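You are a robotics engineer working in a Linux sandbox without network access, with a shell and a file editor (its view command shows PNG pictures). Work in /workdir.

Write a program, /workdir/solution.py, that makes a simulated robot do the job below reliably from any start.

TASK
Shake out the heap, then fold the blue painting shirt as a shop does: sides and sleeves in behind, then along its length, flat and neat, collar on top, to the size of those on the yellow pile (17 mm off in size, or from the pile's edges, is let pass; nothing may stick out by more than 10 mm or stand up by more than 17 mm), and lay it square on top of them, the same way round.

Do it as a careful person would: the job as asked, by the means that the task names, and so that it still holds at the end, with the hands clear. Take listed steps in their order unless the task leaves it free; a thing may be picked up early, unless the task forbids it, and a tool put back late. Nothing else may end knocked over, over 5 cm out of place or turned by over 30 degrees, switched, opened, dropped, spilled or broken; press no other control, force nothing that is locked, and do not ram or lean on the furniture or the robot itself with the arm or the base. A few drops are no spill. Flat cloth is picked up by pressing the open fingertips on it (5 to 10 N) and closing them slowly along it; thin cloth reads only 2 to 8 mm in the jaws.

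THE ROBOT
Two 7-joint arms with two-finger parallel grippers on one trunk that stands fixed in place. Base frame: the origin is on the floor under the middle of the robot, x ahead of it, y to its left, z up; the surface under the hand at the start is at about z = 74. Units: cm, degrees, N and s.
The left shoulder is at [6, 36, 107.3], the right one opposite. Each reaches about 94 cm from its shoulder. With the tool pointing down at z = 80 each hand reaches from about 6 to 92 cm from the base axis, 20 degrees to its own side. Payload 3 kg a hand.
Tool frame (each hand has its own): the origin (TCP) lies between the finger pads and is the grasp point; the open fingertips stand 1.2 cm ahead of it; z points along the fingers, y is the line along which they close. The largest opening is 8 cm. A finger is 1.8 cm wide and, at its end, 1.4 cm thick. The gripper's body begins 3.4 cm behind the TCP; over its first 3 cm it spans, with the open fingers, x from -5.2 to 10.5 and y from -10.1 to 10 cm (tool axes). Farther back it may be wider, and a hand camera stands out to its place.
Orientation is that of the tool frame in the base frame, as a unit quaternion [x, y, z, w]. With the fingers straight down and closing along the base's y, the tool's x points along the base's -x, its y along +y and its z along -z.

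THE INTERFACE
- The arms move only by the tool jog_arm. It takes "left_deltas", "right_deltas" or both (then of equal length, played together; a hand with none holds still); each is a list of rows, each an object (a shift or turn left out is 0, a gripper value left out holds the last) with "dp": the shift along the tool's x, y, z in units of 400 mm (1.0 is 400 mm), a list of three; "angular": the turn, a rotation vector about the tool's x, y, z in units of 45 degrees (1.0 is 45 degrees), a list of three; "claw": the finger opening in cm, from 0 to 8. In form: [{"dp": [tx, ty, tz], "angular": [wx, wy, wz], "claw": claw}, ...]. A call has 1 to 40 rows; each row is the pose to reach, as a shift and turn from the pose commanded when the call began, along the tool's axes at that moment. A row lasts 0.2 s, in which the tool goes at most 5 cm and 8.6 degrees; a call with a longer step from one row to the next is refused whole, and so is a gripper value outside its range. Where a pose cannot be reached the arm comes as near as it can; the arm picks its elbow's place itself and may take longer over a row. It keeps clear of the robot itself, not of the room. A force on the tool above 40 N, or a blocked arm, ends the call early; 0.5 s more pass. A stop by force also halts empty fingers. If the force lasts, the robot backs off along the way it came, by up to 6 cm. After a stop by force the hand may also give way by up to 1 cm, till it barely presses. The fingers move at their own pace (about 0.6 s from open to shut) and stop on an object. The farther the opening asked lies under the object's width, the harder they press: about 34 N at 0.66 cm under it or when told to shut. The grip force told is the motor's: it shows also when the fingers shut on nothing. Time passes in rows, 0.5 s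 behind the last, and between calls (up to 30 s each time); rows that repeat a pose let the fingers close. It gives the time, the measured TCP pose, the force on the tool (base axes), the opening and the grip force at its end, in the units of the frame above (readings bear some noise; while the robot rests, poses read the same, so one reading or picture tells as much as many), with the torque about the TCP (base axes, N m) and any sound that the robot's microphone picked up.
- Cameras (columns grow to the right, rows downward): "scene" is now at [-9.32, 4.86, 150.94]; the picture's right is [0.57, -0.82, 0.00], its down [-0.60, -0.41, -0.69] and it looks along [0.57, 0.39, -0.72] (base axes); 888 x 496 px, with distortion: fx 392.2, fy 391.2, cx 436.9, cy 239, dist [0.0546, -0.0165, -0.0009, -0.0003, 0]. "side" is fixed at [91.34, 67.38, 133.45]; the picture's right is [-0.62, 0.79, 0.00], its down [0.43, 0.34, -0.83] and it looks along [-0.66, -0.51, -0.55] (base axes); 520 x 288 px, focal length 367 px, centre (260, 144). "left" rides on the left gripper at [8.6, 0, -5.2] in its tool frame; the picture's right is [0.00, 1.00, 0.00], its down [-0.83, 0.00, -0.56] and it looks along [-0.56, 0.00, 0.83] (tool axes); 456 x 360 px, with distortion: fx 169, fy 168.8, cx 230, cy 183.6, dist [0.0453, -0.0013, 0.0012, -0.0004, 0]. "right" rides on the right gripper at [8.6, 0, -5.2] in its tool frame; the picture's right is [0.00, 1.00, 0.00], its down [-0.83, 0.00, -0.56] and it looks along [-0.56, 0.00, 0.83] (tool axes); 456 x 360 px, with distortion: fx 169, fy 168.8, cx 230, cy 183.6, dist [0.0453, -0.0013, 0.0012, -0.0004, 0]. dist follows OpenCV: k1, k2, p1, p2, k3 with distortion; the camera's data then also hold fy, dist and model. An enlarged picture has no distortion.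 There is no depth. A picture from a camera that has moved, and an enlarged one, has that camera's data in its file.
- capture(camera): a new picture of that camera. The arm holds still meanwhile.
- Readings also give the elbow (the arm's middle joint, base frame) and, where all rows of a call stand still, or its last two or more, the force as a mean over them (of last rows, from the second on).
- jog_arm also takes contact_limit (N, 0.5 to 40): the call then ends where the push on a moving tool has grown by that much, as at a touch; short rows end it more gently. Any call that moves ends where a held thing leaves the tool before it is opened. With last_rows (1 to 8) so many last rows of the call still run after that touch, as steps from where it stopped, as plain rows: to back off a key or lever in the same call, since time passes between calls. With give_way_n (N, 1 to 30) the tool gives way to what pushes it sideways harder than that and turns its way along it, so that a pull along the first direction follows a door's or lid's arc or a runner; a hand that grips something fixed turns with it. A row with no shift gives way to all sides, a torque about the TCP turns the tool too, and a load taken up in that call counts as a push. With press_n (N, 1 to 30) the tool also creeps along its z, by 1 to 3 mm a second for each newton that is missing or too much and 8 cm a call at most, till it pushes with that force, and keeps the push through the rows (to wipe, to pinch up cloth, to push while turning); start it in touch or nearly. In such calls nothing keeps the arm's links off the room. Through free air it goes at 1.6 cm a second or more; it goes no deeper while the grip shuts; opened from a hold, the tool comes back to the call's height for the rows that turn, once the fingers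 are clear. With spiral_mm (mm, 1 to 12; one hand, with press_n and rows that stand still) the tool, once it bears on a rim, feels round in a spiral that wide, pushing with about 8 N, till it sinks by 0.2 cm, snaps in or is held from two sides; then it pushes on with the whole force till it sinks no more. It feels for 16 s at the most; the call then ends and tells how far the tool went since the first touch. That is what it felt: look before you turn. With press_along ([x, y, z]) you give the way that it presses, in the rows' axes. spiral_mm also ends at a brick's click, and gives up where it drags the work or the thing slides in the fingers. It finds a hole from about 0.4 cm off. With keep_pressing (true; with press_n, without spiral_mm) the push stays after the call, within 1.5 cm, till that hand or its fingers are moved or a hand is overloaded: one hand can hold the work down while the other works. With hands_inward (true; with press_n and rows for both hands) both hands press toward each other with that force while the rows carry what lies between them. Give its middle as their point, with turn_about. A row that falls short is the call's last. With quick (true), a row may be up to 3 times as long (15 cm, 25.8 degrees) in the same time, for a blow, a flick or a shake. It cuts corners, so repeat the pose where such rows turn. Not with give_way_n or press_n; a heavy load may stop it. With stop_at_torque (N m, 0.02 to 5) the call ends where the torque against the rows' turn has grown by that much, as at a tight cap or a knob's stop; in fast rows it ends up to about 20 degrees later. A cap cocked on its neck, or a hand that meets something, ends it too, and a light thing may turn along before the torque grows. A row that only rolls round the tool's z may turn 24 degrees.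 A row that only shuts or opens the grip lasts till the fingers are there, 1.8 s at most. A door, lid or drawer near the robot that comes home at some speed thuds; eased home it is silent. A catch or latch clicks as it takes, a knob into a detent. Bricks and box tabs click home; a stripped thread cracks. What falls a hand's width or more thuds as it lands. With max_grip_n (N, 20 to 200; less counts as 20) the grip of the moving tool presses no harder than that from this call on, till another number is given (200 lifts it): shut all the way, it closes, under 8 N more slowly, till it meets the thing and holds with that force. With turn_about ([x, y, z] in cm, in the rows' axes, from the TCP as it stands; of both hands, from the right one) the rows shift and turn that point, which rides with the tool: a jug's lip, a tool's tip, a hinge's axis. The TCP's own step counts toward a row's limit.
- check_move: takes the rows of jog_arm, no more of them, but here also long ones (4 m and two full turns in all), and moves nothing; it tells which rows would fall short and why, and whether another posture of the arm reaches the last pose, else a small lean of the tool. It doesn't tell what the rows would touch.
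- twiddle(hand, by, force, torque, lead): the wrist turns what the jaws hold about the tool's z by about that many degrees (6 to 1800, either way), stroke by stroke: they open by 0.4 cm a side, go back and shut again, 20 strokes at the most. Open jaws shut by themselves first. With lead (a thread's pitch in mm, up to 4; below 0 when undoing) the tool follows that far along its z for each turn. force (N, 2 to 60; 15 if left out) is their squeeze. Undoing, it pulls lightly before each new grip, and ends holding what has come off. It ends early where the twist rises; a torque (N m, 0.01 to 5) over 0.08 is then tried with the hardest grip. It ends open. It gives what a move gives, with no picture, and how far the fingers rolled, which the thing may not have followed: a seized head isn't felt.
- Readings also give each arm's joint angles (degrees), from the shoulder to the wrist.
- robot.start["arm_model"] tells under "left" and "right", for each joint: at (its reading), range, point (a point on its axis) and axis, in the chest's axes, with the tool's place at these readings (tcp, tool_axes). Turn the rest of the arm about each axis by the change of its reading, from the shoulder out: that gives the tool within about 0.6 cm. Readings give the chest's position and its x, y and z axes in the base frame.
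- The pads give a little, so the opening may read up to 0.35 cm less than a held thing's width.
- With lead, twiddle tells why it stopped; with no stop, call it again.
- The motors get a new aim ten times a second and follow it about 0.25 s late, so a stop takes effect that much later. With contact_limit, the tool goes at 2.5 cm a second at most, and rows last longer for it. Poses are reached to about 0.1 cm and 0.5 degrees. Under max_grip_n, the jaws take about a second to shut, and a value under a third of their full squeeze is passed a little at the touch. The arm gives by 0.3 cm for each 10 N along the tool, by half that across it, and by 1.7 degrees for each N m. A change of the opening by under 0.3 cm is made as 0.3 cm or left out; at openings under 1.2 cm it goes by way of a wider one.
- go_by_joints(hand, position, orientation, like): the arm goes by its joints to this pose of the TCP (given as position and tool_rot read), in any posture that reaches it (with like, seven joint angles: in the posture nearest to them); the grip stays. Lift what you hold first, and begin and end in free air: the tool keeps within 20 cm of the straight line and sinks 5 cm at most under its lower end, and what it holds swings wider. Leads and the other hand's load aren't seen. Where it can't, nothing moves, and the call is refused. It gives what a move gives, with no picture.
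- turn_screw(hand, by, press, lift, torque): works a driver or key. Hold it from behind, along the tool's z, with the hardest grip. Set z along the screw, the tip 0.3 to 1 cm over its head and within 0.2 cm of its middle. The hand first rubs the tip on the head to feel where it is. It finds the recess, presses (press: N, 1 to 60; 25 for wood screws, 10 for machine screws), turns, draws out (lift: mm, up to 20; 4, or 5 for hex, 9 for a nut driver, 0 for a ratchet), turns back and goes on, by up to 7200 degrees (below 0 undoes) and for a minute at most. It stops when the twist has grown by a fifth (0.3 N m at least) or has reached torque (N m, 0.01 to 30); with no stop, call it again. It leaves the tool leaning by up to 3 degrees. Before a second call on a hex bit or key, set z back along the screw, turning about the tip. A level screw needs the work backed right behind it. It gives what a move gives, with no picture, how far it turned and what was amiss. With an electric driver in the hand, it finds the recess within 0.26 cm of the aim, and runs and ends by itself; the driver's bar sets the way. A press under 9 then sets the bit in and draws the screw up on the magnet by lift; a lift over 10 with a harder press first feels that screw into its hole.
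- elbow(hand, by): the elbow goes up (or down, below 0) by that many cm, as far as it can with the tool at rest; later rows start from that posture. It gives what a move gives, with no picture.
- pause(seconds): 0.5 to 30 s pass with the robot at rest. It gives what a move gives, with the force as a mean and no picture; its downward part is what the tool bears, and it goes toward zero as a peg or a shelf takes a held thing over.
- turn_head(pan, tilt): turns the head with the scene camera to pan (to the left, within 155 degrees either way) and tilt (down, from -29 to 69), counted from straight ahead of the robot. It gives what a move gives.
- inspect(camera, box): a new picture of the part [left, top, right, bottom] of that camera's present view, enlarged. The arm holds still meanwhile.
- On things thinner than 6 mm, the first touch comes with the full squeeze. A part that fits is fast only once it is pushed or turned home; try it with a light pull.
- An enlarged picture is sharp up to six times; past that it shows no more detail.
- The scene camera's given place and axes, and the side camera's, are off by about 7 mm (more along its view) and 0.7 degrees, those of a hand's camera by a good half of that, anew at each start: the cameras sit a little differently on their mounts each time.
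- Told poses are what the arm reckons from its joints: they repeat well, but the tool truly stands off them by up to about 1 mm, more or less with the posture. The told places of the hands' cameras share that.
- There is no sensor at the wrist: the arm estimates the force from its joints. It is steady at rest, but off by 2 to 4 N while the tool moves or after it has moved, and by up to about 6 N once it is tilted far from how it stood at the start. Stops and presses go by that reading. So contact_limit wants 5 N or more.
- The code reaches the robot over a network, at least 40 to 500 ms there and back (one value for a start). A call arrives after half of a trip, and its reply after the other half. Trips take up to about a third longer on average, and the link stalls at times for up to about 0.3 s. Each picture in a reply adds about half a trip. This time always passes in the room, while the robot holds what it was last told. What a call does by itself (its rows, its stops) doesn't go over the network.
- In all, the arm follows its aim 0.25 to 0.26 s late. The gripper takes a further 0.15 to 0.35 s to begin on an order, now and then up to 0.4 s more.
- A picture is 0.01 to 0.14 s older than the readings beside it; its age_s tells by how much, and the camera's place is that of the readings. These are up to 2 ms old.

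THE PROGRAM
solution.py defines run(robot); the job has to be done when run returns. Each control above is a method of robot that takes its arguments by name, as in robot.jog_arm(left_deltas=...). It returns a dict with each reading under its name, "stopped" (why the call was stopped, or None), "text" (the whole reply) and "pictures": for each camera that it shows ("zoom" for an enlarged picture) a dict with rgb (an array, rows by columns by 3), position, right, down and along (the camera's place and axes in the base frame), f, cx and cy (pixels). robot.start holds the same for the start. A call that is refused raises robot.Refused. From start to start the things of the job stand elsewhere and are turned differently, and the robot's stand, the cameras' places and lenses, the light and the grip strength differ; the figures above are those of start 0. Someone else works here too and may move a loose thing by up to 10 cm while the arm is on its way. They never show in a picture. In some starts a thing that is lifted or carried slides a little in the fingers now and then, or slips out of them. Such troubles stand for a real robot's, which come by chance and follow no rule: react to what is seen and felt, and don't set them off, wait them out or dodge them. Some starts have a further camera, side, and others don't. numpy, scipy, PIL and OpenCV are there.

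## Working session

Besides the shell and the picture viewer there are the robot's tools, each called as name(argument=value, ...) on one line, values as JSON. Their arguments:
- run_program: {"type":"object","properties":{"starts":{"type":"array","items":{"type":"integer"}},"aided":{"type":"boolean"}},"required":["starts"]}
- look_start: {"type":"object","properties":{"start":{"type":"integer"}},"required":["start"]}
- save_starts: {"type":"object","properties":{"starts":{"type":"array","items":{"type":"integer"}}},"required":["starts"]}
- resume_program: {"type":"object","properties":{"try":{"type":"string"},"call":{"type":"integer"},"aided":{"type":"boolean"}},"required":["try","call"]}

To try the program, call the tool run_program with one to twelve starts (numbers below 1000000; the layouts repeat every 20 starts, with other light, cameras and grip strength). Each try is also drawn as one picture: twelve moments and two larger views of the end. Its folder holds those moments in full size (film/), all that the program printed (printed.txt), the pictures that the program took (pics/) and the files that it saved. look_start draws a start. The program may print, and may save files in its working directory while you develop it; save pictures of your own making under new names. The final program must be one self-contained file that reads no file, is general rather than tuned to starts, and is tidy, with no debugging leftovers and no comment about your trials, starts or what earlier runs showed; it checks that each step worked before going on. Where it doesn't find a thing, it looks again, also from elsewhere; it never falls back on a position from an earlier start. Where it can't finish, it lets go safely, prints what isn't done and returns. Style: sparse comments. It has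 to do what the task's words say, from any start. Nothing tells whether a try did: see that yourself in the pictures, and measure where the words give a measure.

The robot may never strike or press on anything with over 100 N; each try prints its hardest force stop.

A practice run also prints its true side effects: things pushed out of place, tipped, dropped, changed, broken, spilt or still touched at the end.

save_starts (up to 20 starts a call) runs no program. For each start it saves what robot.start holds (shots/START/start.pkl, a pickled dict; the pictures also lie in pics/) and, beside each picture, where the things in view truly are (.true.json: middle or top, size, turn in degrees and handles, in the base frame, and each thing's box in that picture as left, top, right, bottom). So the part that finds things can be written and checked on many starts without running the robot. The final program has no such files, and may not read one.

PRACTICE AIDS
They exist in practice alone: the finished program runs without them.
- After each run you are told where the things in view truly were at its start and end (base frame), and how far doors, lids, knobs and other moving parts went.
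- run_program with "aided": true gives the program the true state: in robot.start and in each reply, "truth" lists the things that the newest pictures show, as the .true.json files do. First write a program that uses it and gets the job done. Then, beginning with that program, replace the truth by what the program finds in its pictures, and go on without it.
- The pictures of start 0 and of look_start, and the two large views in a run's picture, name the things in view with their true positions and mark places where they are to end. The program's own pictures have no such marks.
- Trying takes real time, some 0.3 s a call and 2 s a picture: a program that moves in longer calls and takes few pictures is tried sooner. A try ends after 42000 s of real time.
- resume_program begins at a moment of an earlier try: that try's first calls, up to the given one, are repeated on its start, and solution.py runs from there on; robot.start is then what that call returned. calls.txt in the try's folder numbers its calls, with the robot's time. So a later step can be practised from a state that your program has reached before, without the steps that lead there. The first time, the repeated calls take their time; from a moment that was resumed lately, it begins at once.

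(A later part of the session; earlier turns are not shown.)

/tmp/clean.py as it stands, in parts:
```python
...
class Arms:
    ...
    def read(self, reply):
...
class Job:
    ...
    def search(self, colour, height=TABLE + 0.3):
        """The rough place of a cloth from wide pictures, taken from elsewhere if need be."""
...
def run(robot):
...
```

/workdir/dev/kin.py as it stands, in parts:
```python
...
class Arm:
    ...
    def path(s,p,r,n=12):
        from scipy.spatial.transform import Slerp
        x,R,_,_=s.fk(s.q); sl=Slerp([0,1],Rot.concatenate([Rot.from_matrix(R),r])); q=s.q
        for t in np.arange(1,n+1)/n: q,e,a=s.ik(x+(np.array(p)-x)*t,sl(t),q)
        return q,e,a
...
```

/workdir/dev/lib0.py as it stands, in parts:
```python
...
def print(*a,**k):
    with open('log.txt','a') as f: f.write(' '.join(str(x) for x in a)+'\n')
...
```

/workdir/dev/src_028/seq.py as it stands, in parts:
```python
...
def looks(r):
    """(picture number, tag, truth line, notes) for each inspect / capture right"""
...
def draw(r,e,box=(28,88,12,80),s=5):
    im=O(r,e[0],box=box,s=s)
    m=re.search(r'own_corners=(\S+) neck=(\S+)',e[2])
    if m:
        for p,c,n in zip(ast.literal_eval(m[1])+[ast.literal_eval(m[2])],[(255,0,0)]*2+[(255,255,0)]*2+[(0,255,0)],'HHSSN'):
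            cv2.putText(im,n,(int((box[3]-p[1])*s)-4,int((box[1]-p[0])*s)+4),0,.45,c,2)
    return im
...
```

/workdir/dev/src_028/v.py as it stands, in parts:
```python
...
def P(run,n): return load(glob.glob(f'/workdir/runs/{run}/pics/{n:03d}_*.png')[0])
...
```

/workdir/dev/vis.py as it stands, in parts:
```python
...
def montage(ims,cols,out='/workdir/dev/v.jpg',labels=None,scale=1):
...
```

resume_program(try="028_start0", call=45, aided=true)

```text
start 0: the program ran to its end; ended at 183 s after 15 calls; force stops 0; side effects: none; picture: runs/029_start0/film.png
truly, at the start (base frame, cm): blue painting shirt middle [56.6, 37.7, 77.0], its own corners (two of the hem, then the upper outer ends) [[63.7, 38.5, 74.2], [58.2, 37.9, 74.1], [53.0, 47.9, 74.1], [62.6, 30.2, 74.1]], the middle of its top edge [48.0, 40.4, 74.4], 20% lying open; folded yellow painting shirt middle [59.2, 10.1, 77.1], turned -67.0 degrees; folded yellow painting shirt middle [60.0, 10.8, 75.0], turned -70.0 degrees; orange paint pan middle [54.0, -19.5, 74.7], turned -89.0 degrees
truly, at the end (base frame, cm): blue painting shirt middle [43.5, 42.3, 72.4], its own corners (two of the hem, then the upper outer ends) [[31.4, 51.2, 61.6], [30.8, 36.7, 59.5], [47.2, 21.0, 75.3], [49.1, 59.3, 74.3]], the middle of its top edge [59.9, 39.0, 74.2], 58% lying open; grey paint pan middle [60.5, -29.9, 74.7], turned -91.0 degrees; pink paint pan middle [60.5, -24.7, 74.7], turned -93.0 degrees; blue paint pan middle [54.0, -29.9, 74.7], turned -94.0 degrees; beige paint pan middle [54.0, -24.7, 74.7], turned -87.0 degrees; black paint pan middle [67.0, -29.9, 74.7], turned -88.0 degrees; yellow paint pan middle [67.0, -24.7, 74.7], turned -90.0 degrees; teal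 paint pan middle [60.5, -19.5, 74.7], turned -86.0 degrees; orange paint pan middle [54.0, -19.5, 74.7], turned -89.0 degrees; brown paint pan middle [67.0, -19.5, 74.7], turned -92.0 degrees; red paint pan middle [73.5, -29.9, 74.7], turned -94.0 degrees; green paint pan middle [73.5, -24.7, 74.7], turned -87.0 degrees; purple paint pan middle [73.5, -19.5, 74.7], turned -89.0 degrees; keeper bar middle [54.0, -47.5, 75.3], turned -90.0 degrees; walnut palette block middle [66.5, -47.5, 75.9], turned -90.0 degrees; bar rest middle [54.0, -47.5, 74.4], turned -90.0 degrees
#1 t=142.9 r=1956 seen/see_shirt/look | l [66.5,38.0,114.3] w7.98 F[0,-1,1] q[-29,9,102] | r [60.0,-28.0,100.0] w8.00 F[0,0,0] q[-49,6,52] 
  #2 inspect left seen/see_shirt/look
     truth corners=[[38.9,69.6,75.2],[42.0,22.0,76.2],[61.4,35.4,74.3],[67.5,57.6,74.6]] own_corners=[[40.6,70.5,75.2],[60.6,50.6,75.9],[42.7,21.5,75.3],[67.5,56.5,74.7]] neck=[56.6,32.7,74.2] top_z=77.0
  #3 capture left seen/see_shirt/search
     truth corners=[[38.9,69.6,75.2],[42.0,22.0,76.2],[61.4,35.4,74.3],[67.5,57.6,74.6]] own_corners=[[40.6,70.5,75.2],[60.6,50.6,75.9],[42.7,21.5,75.3],[67.5,56.5,74.7]] neck=[56.6,32.7,74.2] top_z=77.0
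#4 t=147.2 r=1973 seen/see_shirt/look | l [59.1,46.0,114.3] w7.98 F[0,-3,2] q[-32,2,96] | r [60.0,-28.0,100.0] w8.00 F[-1,2,1] q[-49,7,52] 
  #5 inspect left seen/see_shirt/look
     truth corners=[[38.9,69.6,75.2],[42.0,22.0,76.2],[61.4,35.4,74.3],[67.5,57.6,74.6]] own_corners=[[40.6,70.5,75.2],[60.6,50.6,75.9],[42.7,21.5,75.3],[67.5,56.5,74.7]] neck=[56.6,32.7,74.2] top_z=77.0
   collar (np.float64(3.8), np.True_, [6.5, 8.5], array([57.3, 32.1]), -49)
#7 t=154.0 r=2010 lay_by_shoulders/descend | l [63.0,44.2,76.2] w3.99 F[0,-1,0] q[-14,23,34] | r [50.4,29.8,76.2] w3.99 F[0,2,1] q[-18,21,50] 
#8 t=162.3 r=2267 lay_by_shoulders/pinch | l [62.9,44.2,75.5] w0.38 F[-2,-2,9] q[-14,23,34] | r [50.5,30.0,75.7] w0.27 F[-2,2,8] q[-18,20,51] 
#9 t=166.4 r=2391 lay_by_shoulders | l [56.7,49.0,121.8] w0.36 F[0,-2,-1] q[-23,5,86] | r [53.7,29.4,122.0] w0.25 F[0,0,-2] q[-14,14,62] 
#10 t=168.5 r=2443 lay_by_shoulders/shake | l [56.7,49.0,121.8] w0.36 F[1,-2,-1] q[-22,5,86] | r [53.7,29.4,122.0] w0.25 F[0,2,-1] q[-13,13,62] 
  #11 snap scene
#12 t=175.7 r=2627 lay_by_shoulders | l [58.1,52.5,77.2] w0.36 F[-2,-1,-1] q[-31,50,41] | r [58.7,32.5,80.0] w0.27 F[-2,1,-2] q[0,21,20] 
#13 t=177.4 r=2668 lay_by_shoulders/release | l [58.1,52.6,82.1] w3.97 F[0,0,-1] q[-35,44,44] | r [58.8,32.5,85.6] w3.97 F[0,1,-2] q[-2,23,23] 
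#14 t=182.6 r=2702 seen/see_shirt/look | l [66.4,38.0,114.4] w7.96 F[0,-2,2] q[-54,21,105] | r [60.2,-28.0,100.0] w7.98 F[0,1,-1] q[-24,3,52] 
  #15 inspect left seen/see_shirt/look
     truth corners=[[28.9,52.3,60.9],[46.5,20.3,74.2],[61.0,33.5,74.2],[55.0,57.7,75.1]] own_corners=[[31.4,51.2,61.6],[30.8,36.7,59.5],[47.2,21.0,75.3],[49.1,59.3,74.3]] neck=[59.9,39.0,74.2] top_z=77.4
   collar (np.float64(1.6), np.False_, [5.0, 8.5], array([61.4, 38.8]), -7)
```

```bash
cd /workdir/src; cat > z.py <<'E'
"""Zoomed orthos of the looks of runs, with snaps: python3 z.py run[:p,p] ..."""
from seq import *
ims=[];lab=[]
for a in sys.argv[1:]:
    r,*ps=a.split(':')
    for e in looks(r):
        if ps and str(e[0]) not in ps[0].split(','): continue
        if 'snap' in e[1]: ims.append(cv2.resize(P(r,e[0])['rgb'][0:420,230:650],(600,600)))
        elif 'inspect' in e[1]: ims.append(draw(r,e,(28,88,8,68),10))
        else: continue
        lab.append(f'{r} p{e[0]} {e[4]} {e[3]}')
montage(ims,3,labels=lab)
E
python3 z.py 029_start0
```

```text
(no output)
```

View /workdir/dev/v.jpg

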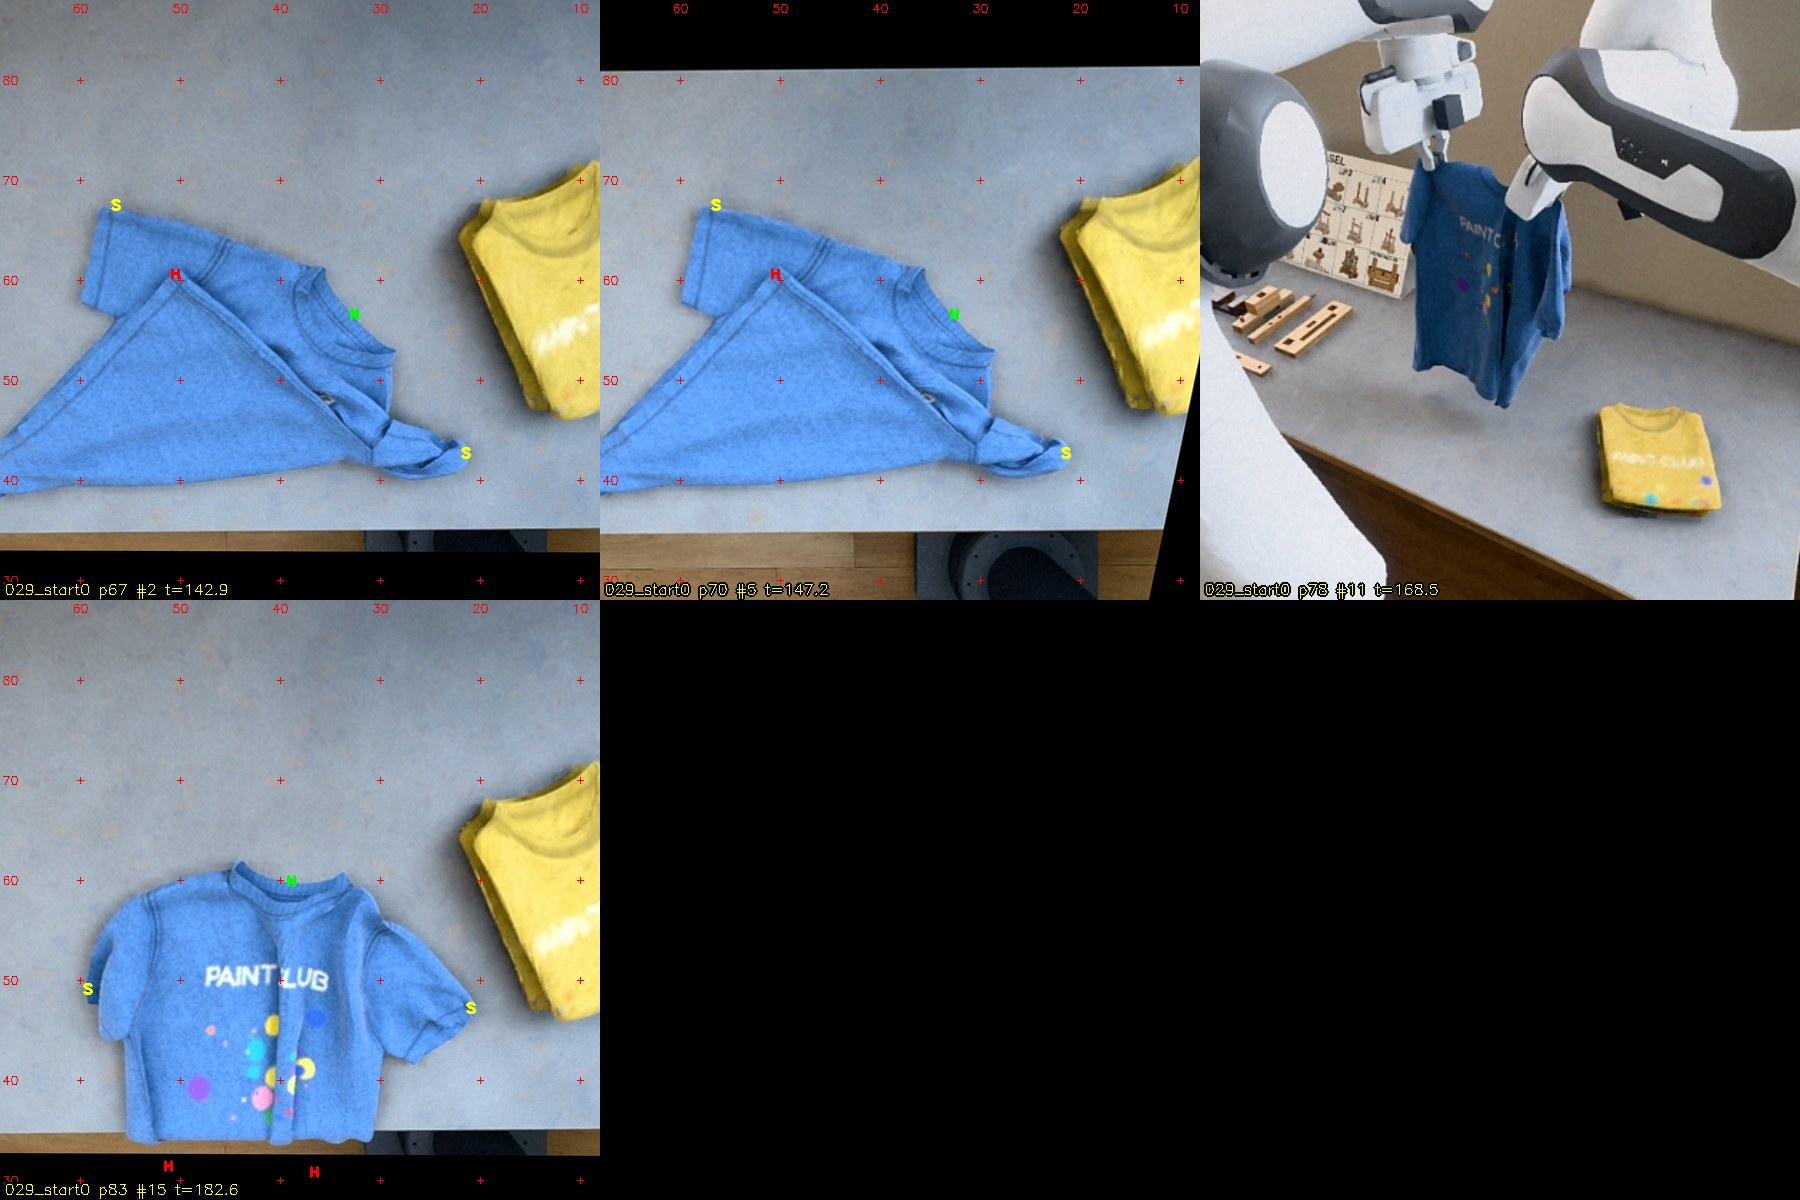

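```bash
cd /workdir/src; cat > /tmp/t.py <<'E'
import sys; sys.path.insert(0,'/workdir/src')
from seq import *
ims=[];lab=[]
for r in sorted(os.listdir('/workdir/runs')):
    if r[:3] not in ('023','024','025','026','028'): continue
    k=int(r.split('start')[1])
    E=[e for e in looks(r) if re.search('inspect.*see_shirt',e[1])]
    L=[l for l in open(f'/workdir/runs/{r}/printed.txt') if re.search('trail/pinch',l)]
    print(r,'B' if k in(1,3,4,8,10,19) else 'A',L[0][:150].strip() if L else '')
    for e in E[1:3]:
        ims.append(draw(r,e,(32,78,14,78),4)); lab.append(f"{r} {'B' if k in(1,3,4,8,10,19) else 'A'} p{e[0]}")
montage(ims,8,labels=lab)
E
python3 /tmp/t.py
```

```text
023_start0 A 
023_start1 B 
023_start2 A 
023_start4 B 
024_start0 A #17 t=36.6 r=222 shake_out/trail/pinch | l [64.4,31.7,76.1] w0.55 F[-2,1,8] q[-17,22,28] | r [60.0,-28.0,100.0] w8.00 F[-1,1,-1] q[-14,1,51]
024_start1 B #17 t=36.1 r=244 shake_out/trail/pinch | l [50.9,46.2,76.2] w0.42 F[-1,-1,8] q[-15,28,15] | r [60.0,-28.0,100.0] w8.01 F[0,0,0] q[-3,0,52]
024_start13 A #17 t=36.8 r=248 shake_out/trail/pinch | l [64.3,32.0,76.2] w0.43 F[-2,4,8] q[-14,19,27] | r [60.0,-28.0,100.0] w7.99 F[0,0,-1] q[-10,1,51]
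024_start6 A #17 t=36.1 r=236 shake_out/trail/pinch | l [64.1,31.7,76.1] w0.42 F[-2,1,9] q[-26,33,30] | r [60.0,-28.0,100.0] w8.00 F[-1,0,0] q[-9,1,51]
025_start12 A #17 t=42.2 r=480 shake_out/trail/pinch | l [64.4,31.1,76.0] w0.38 F[-2,0,9] q[-12,16,27] | r [60.0,-28.0,100.0] w8.00 F[-1,0,-1] q[-4,0,52]
025_start14 A #17 t=41.2 r=479 shake_out/trail/pinch | l [64.3,31.3,75.9] w0.43 F[1,-2,9] q[-39,50,38] | r [60.0,-28.1,100.0] w8.00 F[-2,-1,-1] q[-15,1,51]
025_start15 A #17 t=41.5 r=480 shake_out/trail/pinch | l [64.6,31.2,75.9] w0.35 F[1,2,9] q[-10,12,26] | r [60.0,-28.0,100.0] w8.01 F[0,1,0] q[-10,1,52]
025_start17 A #17 t=42.6 r=452 shake_out/trail/pinch | l [64.5,31.4,76.0] w0.30 F[-2,-1,9] q[-11,16,27] | r [60.0,-28.0,100.1] w8.00 F[0,0,0] q[-10,1,52]
026_start16 A #17 t=43.5 r=395 trail/pinch | l [52.8,47.6,75.5] w0.14 F[0,2,9] q[-9,18,15] | r [60.0,-28.0,100.0] w7.99 F[-1,1,-1] q[-8,1,51]
026_start18 A #17 t=42.7 r=465 trail/pinch | l [52.7,48.0,75.5] w0.14 F[-1,-2,8] q[-12,23,15] | r [60.0,-28.0,100.0] w7.99 F[-1,0,0] q[-6,0,51]
026_start19 B #17 t=40.1 r=382 trail/pinch | l [62.1,30.5,75.7] w0.32 F[-1,0,9] q[-25,33,28] | r [60.0,-28.0,100.0] w7.99 F[0,-1,0] q[-10,1,51]
026_start3 B #17 t=45.8 r=387 trail/pinch | l [62.6,30.5,75.5] w0.08 F[1,1,9] q[-37,49,34] | r [60.0,-28.0,100.0] w8.00 F[0,0,2] q[-6,0,51]
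028_start0 A #17 t=43.5 r=439 trail/pinch | l [52.8,47.6,75.6] w0.29 F[0,-3,9] q[-13,25,15] | r [60.0,-28.0,100.0] w8.00 F[-1,1,0] q[-14,1,51]
028_start18 A #17 t=43.9 r=435 trail/pinch | l [52.6,48.0,75.6] w0.29 F[2,-3,9] q[-12,23,16] | r [60.0,-28.0,100.0] w7.99 F[-1,0,1] q[-6,1,51]
028_start19 B #17 t=42.9 r=441 trail/pinch | l [62.6,30.3,75.6] w0.32 F[-1,0,8] q[-24,34,28] | r [60.0,-28.0,100.0] w7.99 F[-2,0,0] q[-10,1,51]
028_start3 B #17 t=49.0 r=463 trail/pinch | l [62.4,30.5,75.6] w0.36 F[0,0,9] q[-37,48,34] | r [60.0,-28.0,100.0] w8.00 F[0,0,1] q[-6,0,51]
```

View /workdir/dev/v.jpg

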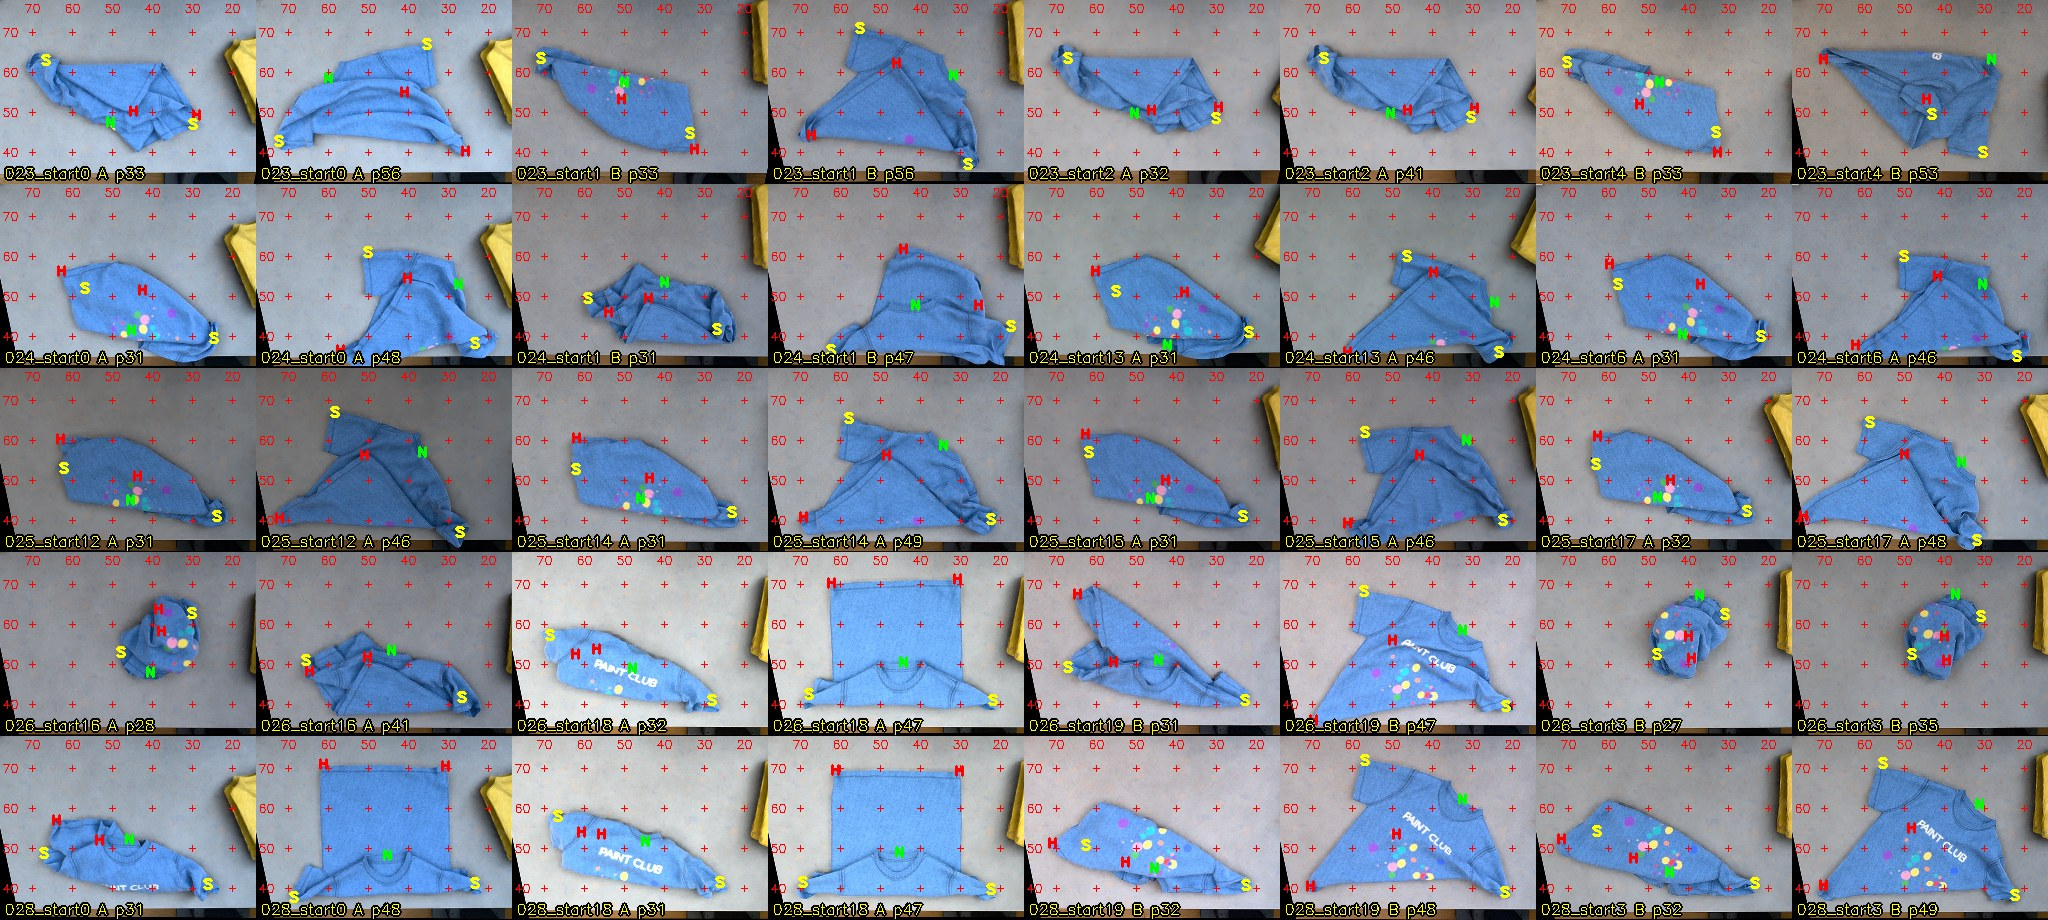

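```bash
cd /workdir/src; cat fin.py; cat > /tmp/t.py <<'E'
import sys; sys.path.insert(0,'/workdir/src')
from seq import *
U=lambda a:np.array([np.cos(np.radians(a)),np.sin(np.radians(a))])
for r in sorted(os.listdir('/workdir/runs')):
    if r[:3] <'023': continue
    k=int(r.split('start')[1]); t=PL[k]; f=t['yaw']+90; ax=np.array([U(f),U(f+90)])
    txt=open(f'/workdir/runs/{r}/printed.txt').read()
    E=[e for e in looks(r) if re.search('see_result|square|stereo',e[1])] if 'inspect' in txt else []
    for e in E[:1]+E[-1:]:
        m=re.search(r'corners=(\S+) own_corners=(\S+) neck=(\S+) top_z=(\S+)',e[2])
        C=(np.array(ast.literal_eval(m[1]))[:,:2]-t['centre'][:2])@ax.T; N=(np.array(ast.literal_eval(m[3]))[:2]-t['centre'][:2])@ax.T
        print(r,round(f),e[0],C.round(1).tolist(),'neck',N.round(1),m[4])
    if E:
        print('     ',re.findall(r'beyond (.*)',txt))
        for l in txt.split('\n'):
            if re.search('lay_on_pile/pinch',l): print('     ',l[:170])
        m=re.search(r'pile \[(.*?)\] (\S+) (\S+) (\S+)',txt); print('      pile err',((np.array(m[1].split(),float)-t['centre'][:2])@ax.T).round(2),round(float(m[2])-f,1),m[3][:5],m[4][:5])
E
python3 /tmp/t.py; python3 fin.py 028_start19 028_start3 026_start16
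```

```text
"""Final packets: python3 fin.py runs..."""
from seq import *
ims=[];lab=[]
for r in sys.argv[1:]:
    E=looks(r); res=[e for e in E if 'see_result' in e[1]]; st=[e for e in E if 'stereo' in e[1]]; k=int(r.split('start')[1])%20
    if not res: continue
    ms=[e for e in E if 'measure_strip' in e[1]][-1]
    ims.append(draw(r,ms,box=(32,84,2,54),s=9)); lab.append(r+' strip')
    for e in (res[0],res[-1]): ims.append(onpile(r,e[0],s=14)); lab.append(f'p{e[0]}')
    if st:
        im,H=hmap(P(r,st[0][0]),P(r,st[1][0]),PL[k]['centre'],78,83); ims.append(im); lab.append('med %.1f p99 %.1f'%(np.median(H),np.percentile(H,99)))
    else: ims.append(ims[-1]*0); lab.append('')
montage(ims,4,labels=lab)
024_start0 23 106 [[-9.6, 49.1], [-17.2, 25.8], [11.3, 15.1], [20.5, 42.9]] neck [-2.1 23.6] 78.9
024_start0 23 109 [[-9.6, 49.1], [-17.2, 25.8], [11.3, 15.1], [20.5, 42.9]] neck [-2.1 23.6] 78.9
      []
      pile err [-0.06  0.12] 0.3 22.94 19.11
024_start6 -11 116 [[-10.9, -8.8], [9.6, -10.5], [9.3, 9.8], [-10.6, 7.9]] neck [10.6 -1.2] 82.1
024_start6 -11 135 [[-10.9, -8.8], [10.1, -9.9], [9.5, 8.9], [-11.0, 8.3]] neck [11.2 -0.9] 82.1
      []
      #80 t=226.6 r=3495 lay_on_pile/pinch | l [57.1,33.7,75.9] w0.75 F[-1,0,11] q[-25,64,36] | r [57.7,24.3,75.8] w0.78 F[0,-1,11] q[12,0,39] 
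      pile err [-0.21 -0.  ] 0.5 22.39 18.62
025_start12 -7 88 [[-19.8, 44.5], [-18.5, 19.0], [14.1, 23.8], [5.9, 51.4]] neck [-1.9 17.4] 78.3
025_start12 -7 91 [[-19.8, 44.5], [-18.5, 19.0], [14.1, 23.8], [5.9, 51.4]] neck [-1.9 17.4] 78.3
      []
      pile err [-0.23  0.1 ] 0.2 22.95 19.11
025_start14 -1 123 [[-11.3, -8.2], [8.5, -10.1], [9.2, 10.2], [-10.7, 7.5]] neck [10.8 -0.3] 82.5
025_start14 -1 141 [[-11.5, -8.2], [7.9, -10.6], [9.5, 10.0], [-10.6, 8.7]] neck [10.9 -0. ] 81.4
      ['[0.5 0.7 0.  1.3]', '[0.4 0.9 0.1 1.3]', '[0.4 0.9 0.1 1.1]']
      #89 t=246.3 r=4273 lay_on_pile/pinch | l [57.6,34.5,75.8] w0.81 F[2,0,13] q[9,37,24] | r [58.2,25.0,75.7] w0.80 F[-1,-2,10] q[6,8,41] 
      pile err [-0.18  0.05] -0.6 23.07 19.34
026_start16 -3 138 [[-11.3, -7.5], [9.6, -8.3], [9.6, 9.6], [-10.7, 8.0]] neck [9.7 1.1] 82.1
026_start16 -3 147 [[-11.4, -7.4], [10.2, -8.4], [9.8, 10.1], [-10.8, 8.6]] neck [10.5  1.5] 81.3
      ['[ 0.1  0.1  0.5 -0.8]', '[ 0.5  0.3  0.2 -1.1]']
      #99 t=317.7 r=5012 lay_on_pile/pinch | l [57.5,33.6,75.8] w0.77 F[2,2,10] q[8,44,29] | r [57.4,24.8,75.7] w0.70 F[0,0,10] q[-3,10,49] 
      pile err [-0.06  0.08] -0.1 23.39 19.50
028_start18 -11 130 [[-10.1, -8.2], [11.2, -6.8], [9.5, 9.9], [-10.9, 7.7]] neck [10.2  2.5] 82.7
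028_start18 -11 142 [[-10.5, -7.8], [11.5, -6.8], [9.7, 10.1], [-10.8, 8.9]] neck [10.9  2.7] 81.4
      ['[ 0.7  0.9  0.5 -1.9]', '[ 0.8  0.9 -0.  -1.6]', '[ 0.8  0.9 -0.  -1.9]']
      #94 t=291.8 r=4092 lay_on_pile/pinch | l [58.4,34.7,75.9] w0.77 F[1,1,10] q[6,44,30] | r [58.6,25.5,75.7] w0.86 F[1,0,10] q[6,-2,55] 
      pile err [-0.05  0.25] 0.3 23.26 19.35
028_start19 -11 106 [[-10.6, -7.5], [9.9, -8.3], [9.1, 10.1], [-11.4, 7.1]] neck [10.3  0.5] 82.6
028_start19 -11 115 [[-10.7, -7.6], [10.5, -8.1], [9.4, 10.3], [-11.5, 7.4]] neck [11.   0.7] 81.5
      ['[-0.1  0.4  0.3 -0.4]', '[ 0.4  0.6  0.4 -0.6]']
      #73 t=214.1 r=2891 lay_on_pile/pinch | l [58.4,33.6,75.9] w0.70 F[3,-1,9] q[9,33,26] | r [58.2,26.2,75.8] w0.62 F[-1,-3,10] q[21,-14,42] 
      pile err [-0.09  0.15] -0.4 22.98 19.15
028_start3 -2 118 [[-11.7, 7.0], [-10.8, -7.8], [10.4, -7.2], [10.2, 9.0]] neck [10.3  1.5] 82.5
028_start3 -2 127 [[-11.8, 7.2], [-10.7, -7.9], [10.4, -7.1], [10.1, 10.3]] neck [10.9  1.6] 81.5
      ['[ 0.1  0.7  0.3 -0.8]', '[ 0.3  0.6  0.3 -1. ]']
      #83 t=276.8 r=3624 lay_on_pile/pinch | l [58.6,34.0,75.9] w0.84 F[0,1,10] q[10,38,30] | r [58.1,25.2,75.7] w0.71 F[1,2,10] q[11,-8,53] 
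      pile err [-0.18 -0.04] -0.2 22.94 19.05
```

View /workdir/dev/v.jpg

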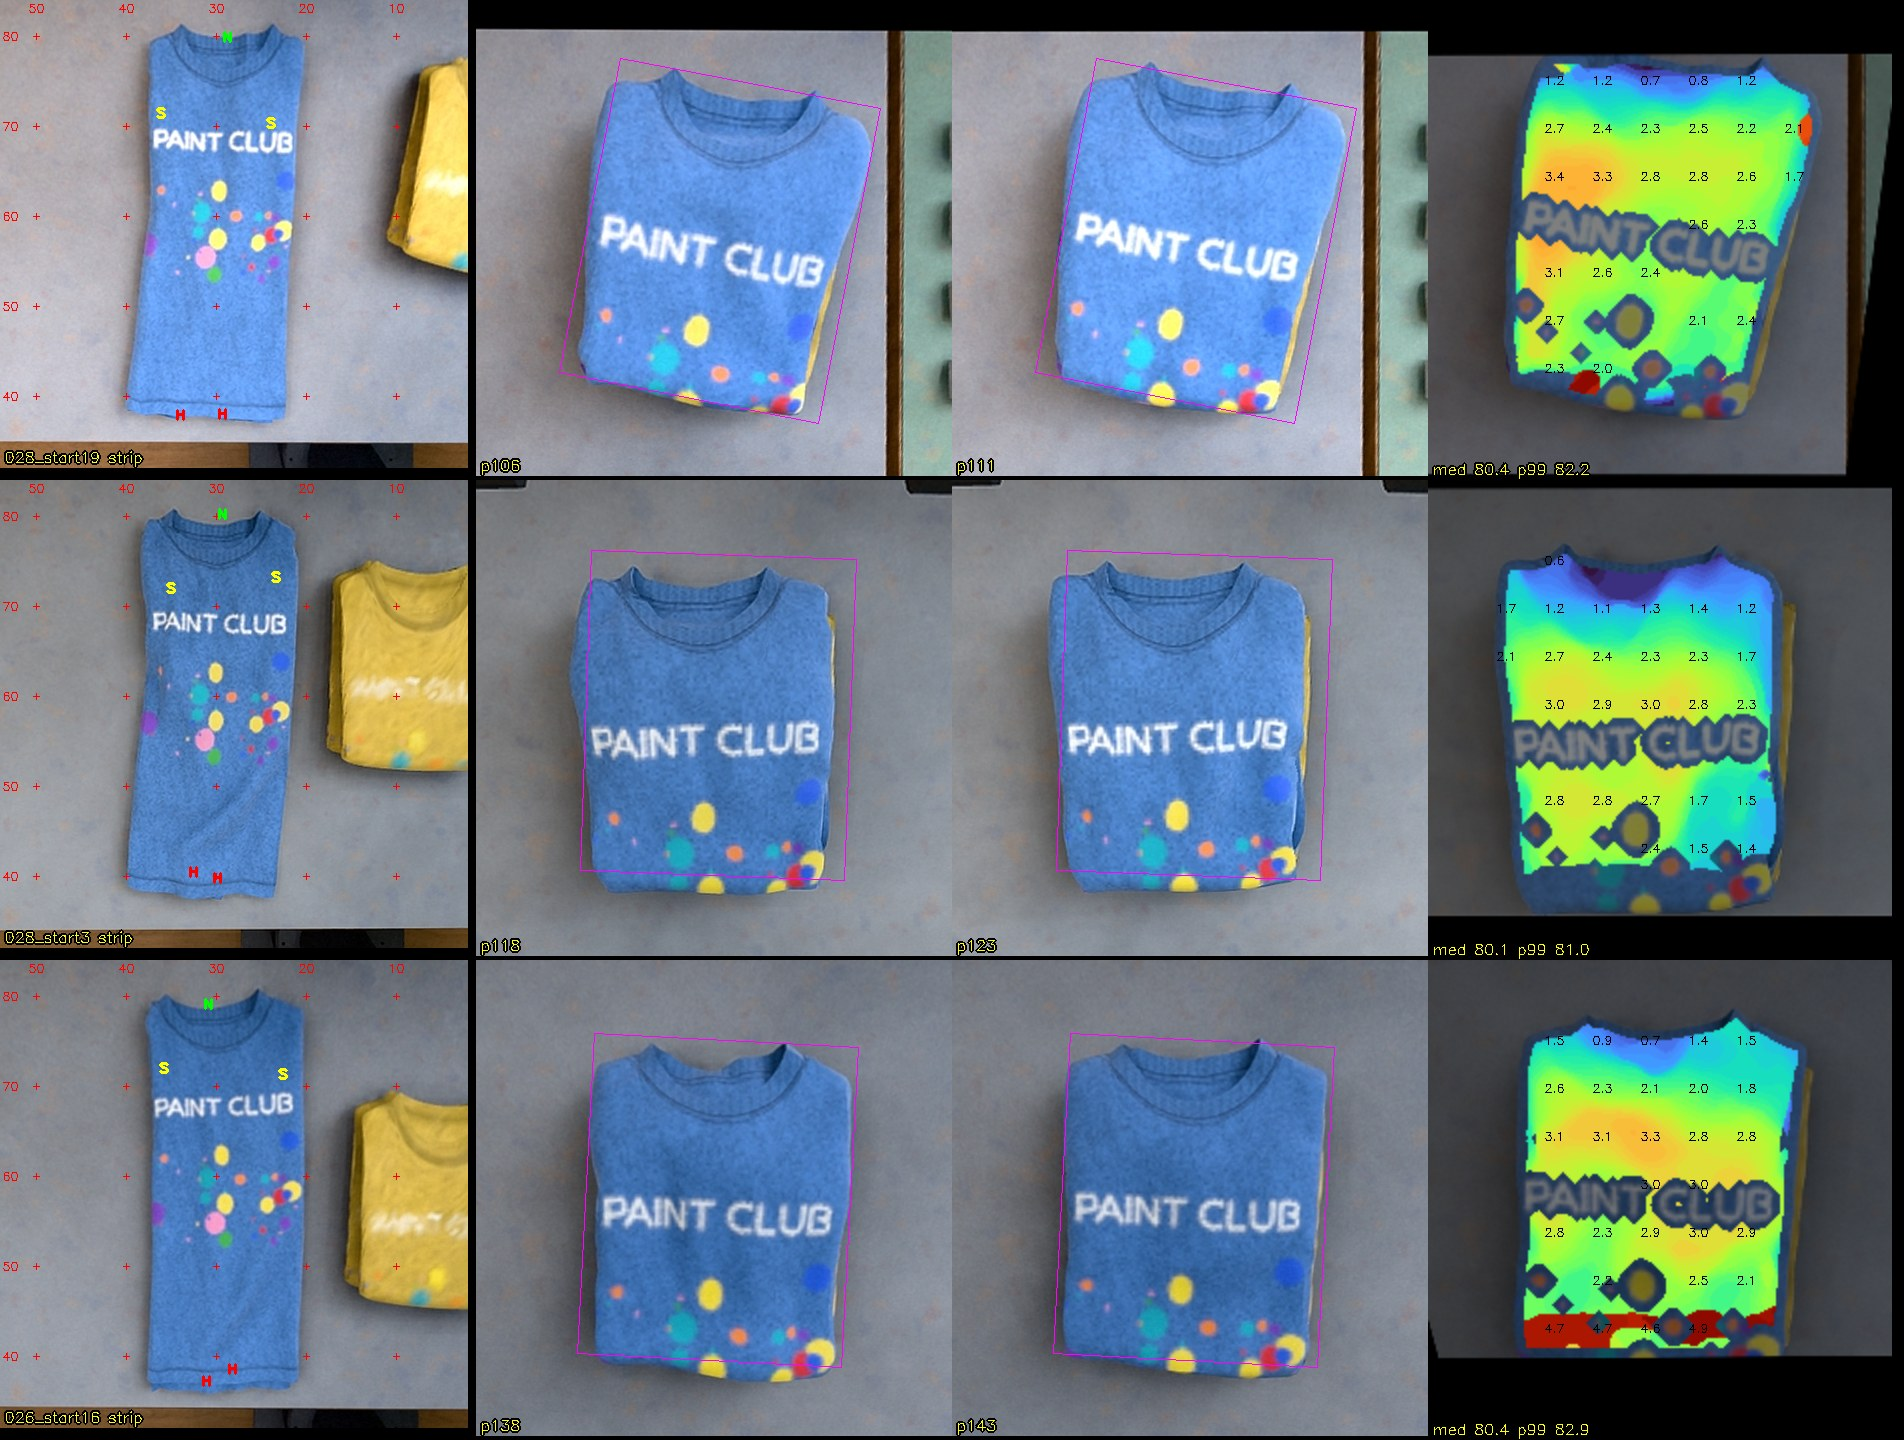

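```bash
cd /workdir/src; diff <(sed -n '/def fold_behind/,/def pat/p' ../dev/src_025/d_job.py) <(sed -n '/def fold_behind/,/def pat/p' d_job.py) | head -120; grep -n "SPREAD" ../dev/src_025/a_head.py;  python3 fin.py 025_start14 028_start18 2>&1 | tail -3
```

```text
1,2c1,5
<     def fold_behind(self, shirt, line, side, heights, swings, goal=None):
<         """Lifts the shirt along a line from hem to shoulder and lays it again with the outer part under it."""
---
>     def fold_behind(self, shirt, line, twin, side, heights, swings, goal=None):
>         """Lifts the shirt along a line from hem to shoulder and lays it again with the outer part under it.
> 
>         The line is pulled to the length of its twin on the other side, which draws a pleat out of it.
>         """
6c9,10
<         span = norm(shoulder - hem) + 0.4
---
>         length = norm(shoulder - hem)
>         pleat = np.clip(norm(shirt.rim(twin, along) - shirt.rim(twin, -along)) - 3.5 - length, 0, 4)
8c12
<         back = unit(end_way - 90 * side)
---
>         back, heights, swings = unit(end_way - 90 * side), np.array(heights), np.array(swings)
10c14,15
<         def hold(point, way, lifts, swings, twist, lean, roll=0):
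---
>         def hold(point, way, lifts, swings, tension, twist, lean, roll=0):
>             span = length + pleat + tension
19,20c24,26
<             for right, left, roll in product(self.grips('right', hem, way, 5, 8, (0, 15, 30))[:3],
<                                              self.grips('left', shoulder, way, 4, 0, (0, -15))[:1], (15, 15 - 30 * side)):
---
>             rights = self.grips('right', hem, way, 5, 8, (0, 15, 30))[:3]
>             lefts = self.grips('left', shoulder, way, 4, 0, (0, -15))[:1]
>             for right, left, roll in product(rights, lefts, (15, 15 - 30 * side)):
23,27c29,34
<                     hold(hem, way, (3, 3), (0.5, 0.5), *hand),
<                     hold((hem + end) / 2, (way + end_way) / 2, 0.75 * np.array(heights), np.array(swings) / 2, *hand),
<                     hold(end, end_way, heights, swings, *hand, roll),
<                     dict(hold(end, end_way, (4, 5), (6, 7), *hand, roll), step=3),
<                     dict(hold(end, end_way, (1.2, 1.3), (0, 0), *hand), step=2)]
---
>                     hold(hem, way, (3, 3), (0.5, 0.5), 0.4 - pleat, *hand),
>                     hold((hem + end) / 2, (way + end_way) / 2, 0.75 * heights, swings / 2, 0.9, *hand),
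>                     hold(end, end_way, heights, swings, 1.1, *hand, roll),
>                     dict(hold(end, end_way, (4, 5), (6, 7), 1.1, *hand, roll), step=3),
>                     dict(hold(end, end_way, (1.3, 1.4), (0.3, 0.3), 1.1, *hand), step=2),
>                     hold(end, end_way, (1.2, 1.3), (0, 0), 0.2, *hand)]
32c39
<         self.arms.release({'left': -2.5 * back, 'right': -3 * back}, 3.5)
---
>         self.arms.release(HANDS, -2.7 * back, 3.5)
40c47
<             if min(pile.distance(corner + a * along) for a in range(0, 46, 2)) > 1.3:
---
>             if min(pile.distance(corner + a * along) - 1.8 * (16 < a < 26) for a in range(0, 46, 2)) > 1.3:
51c58,61
<         shirt, collar = self.draw_on_table()
---
>         shirt = self.see_shirt(WORK_AREA - (0, 4))
>         collar = find_collar(shirt, 20)
>         if not collar:
>             raise Setback('the collar does not lie flat')
56,61c66,68
<         way, length = heading(collar.middle - hem), norm(collar.middle - hem)
<         if norm(corners[0] - corners[1]) < 1.5 * width or length < 1.75 * self.pile.length:
<             raise Setback('the shirt does not lie flat')
<         if count_spots(shirt.plain) < 4:
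<             raise Setback('the shirt lies face down')
<         across = unit(way + 90)
---
>         if norm(corners[0] - corners[1]) < 1.4 * self.pile.width or norm(collar.middle - hem) < 1.75 * self.pile.length:
>             raise Setback('the hem does not lie flat')
>         aside = (width / 2 + 0.4) * unit(heading(collar.middle - hem) - 90)
63,64c70,71
<         line = [hem - (width / 2 - 0.3) * across, collar.middle - (width / 2 - 0.25) * across]
<         self.fold_behind(shirt, line, -1, (14, 23), (18, 25), (corner + 1.5 * unit(site), site))
---
>         self.fold_behind(shirt, [hem + aside, collar.middle + aside], (hem + collar.middle) / 2 - aside, -1,
>                          (14, 23), (18, 25), (corner + 1.5 * unit(site), site))
76,77c83,84
<         line = [point - 20 * along + (width - 0.5) * across, point + 20 * along + (width - 0.5) * across]
<         self.fold_behind(shirt, line, 1, (13, 18), (13, 15))
---
>         line = [point - 20 * along + (width + 0.2) * across, point + 20 * along + (width - 0.2) * across]
>         self.fold_behind(shirt, line, point + 1.5 * across, 1, (13, 18), (13, 15))
86,87c93,94
<         local = (shirt.outline - (a + b) / 2) @ np.array([along, across]).T
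<         if not -2.4 < np.ptp(local[:, 1]) - self.pile.width < 1.5:
---
>         local = (shirt.outline - (a + b) / 2) @ axes_of(way).T
>         if not -3.3 < np.ptp(local[:, 1]) - self.pile.width < 0.8:
26:SPREAD = 0.6  # by this much the folded strip widens when it is lifted
```

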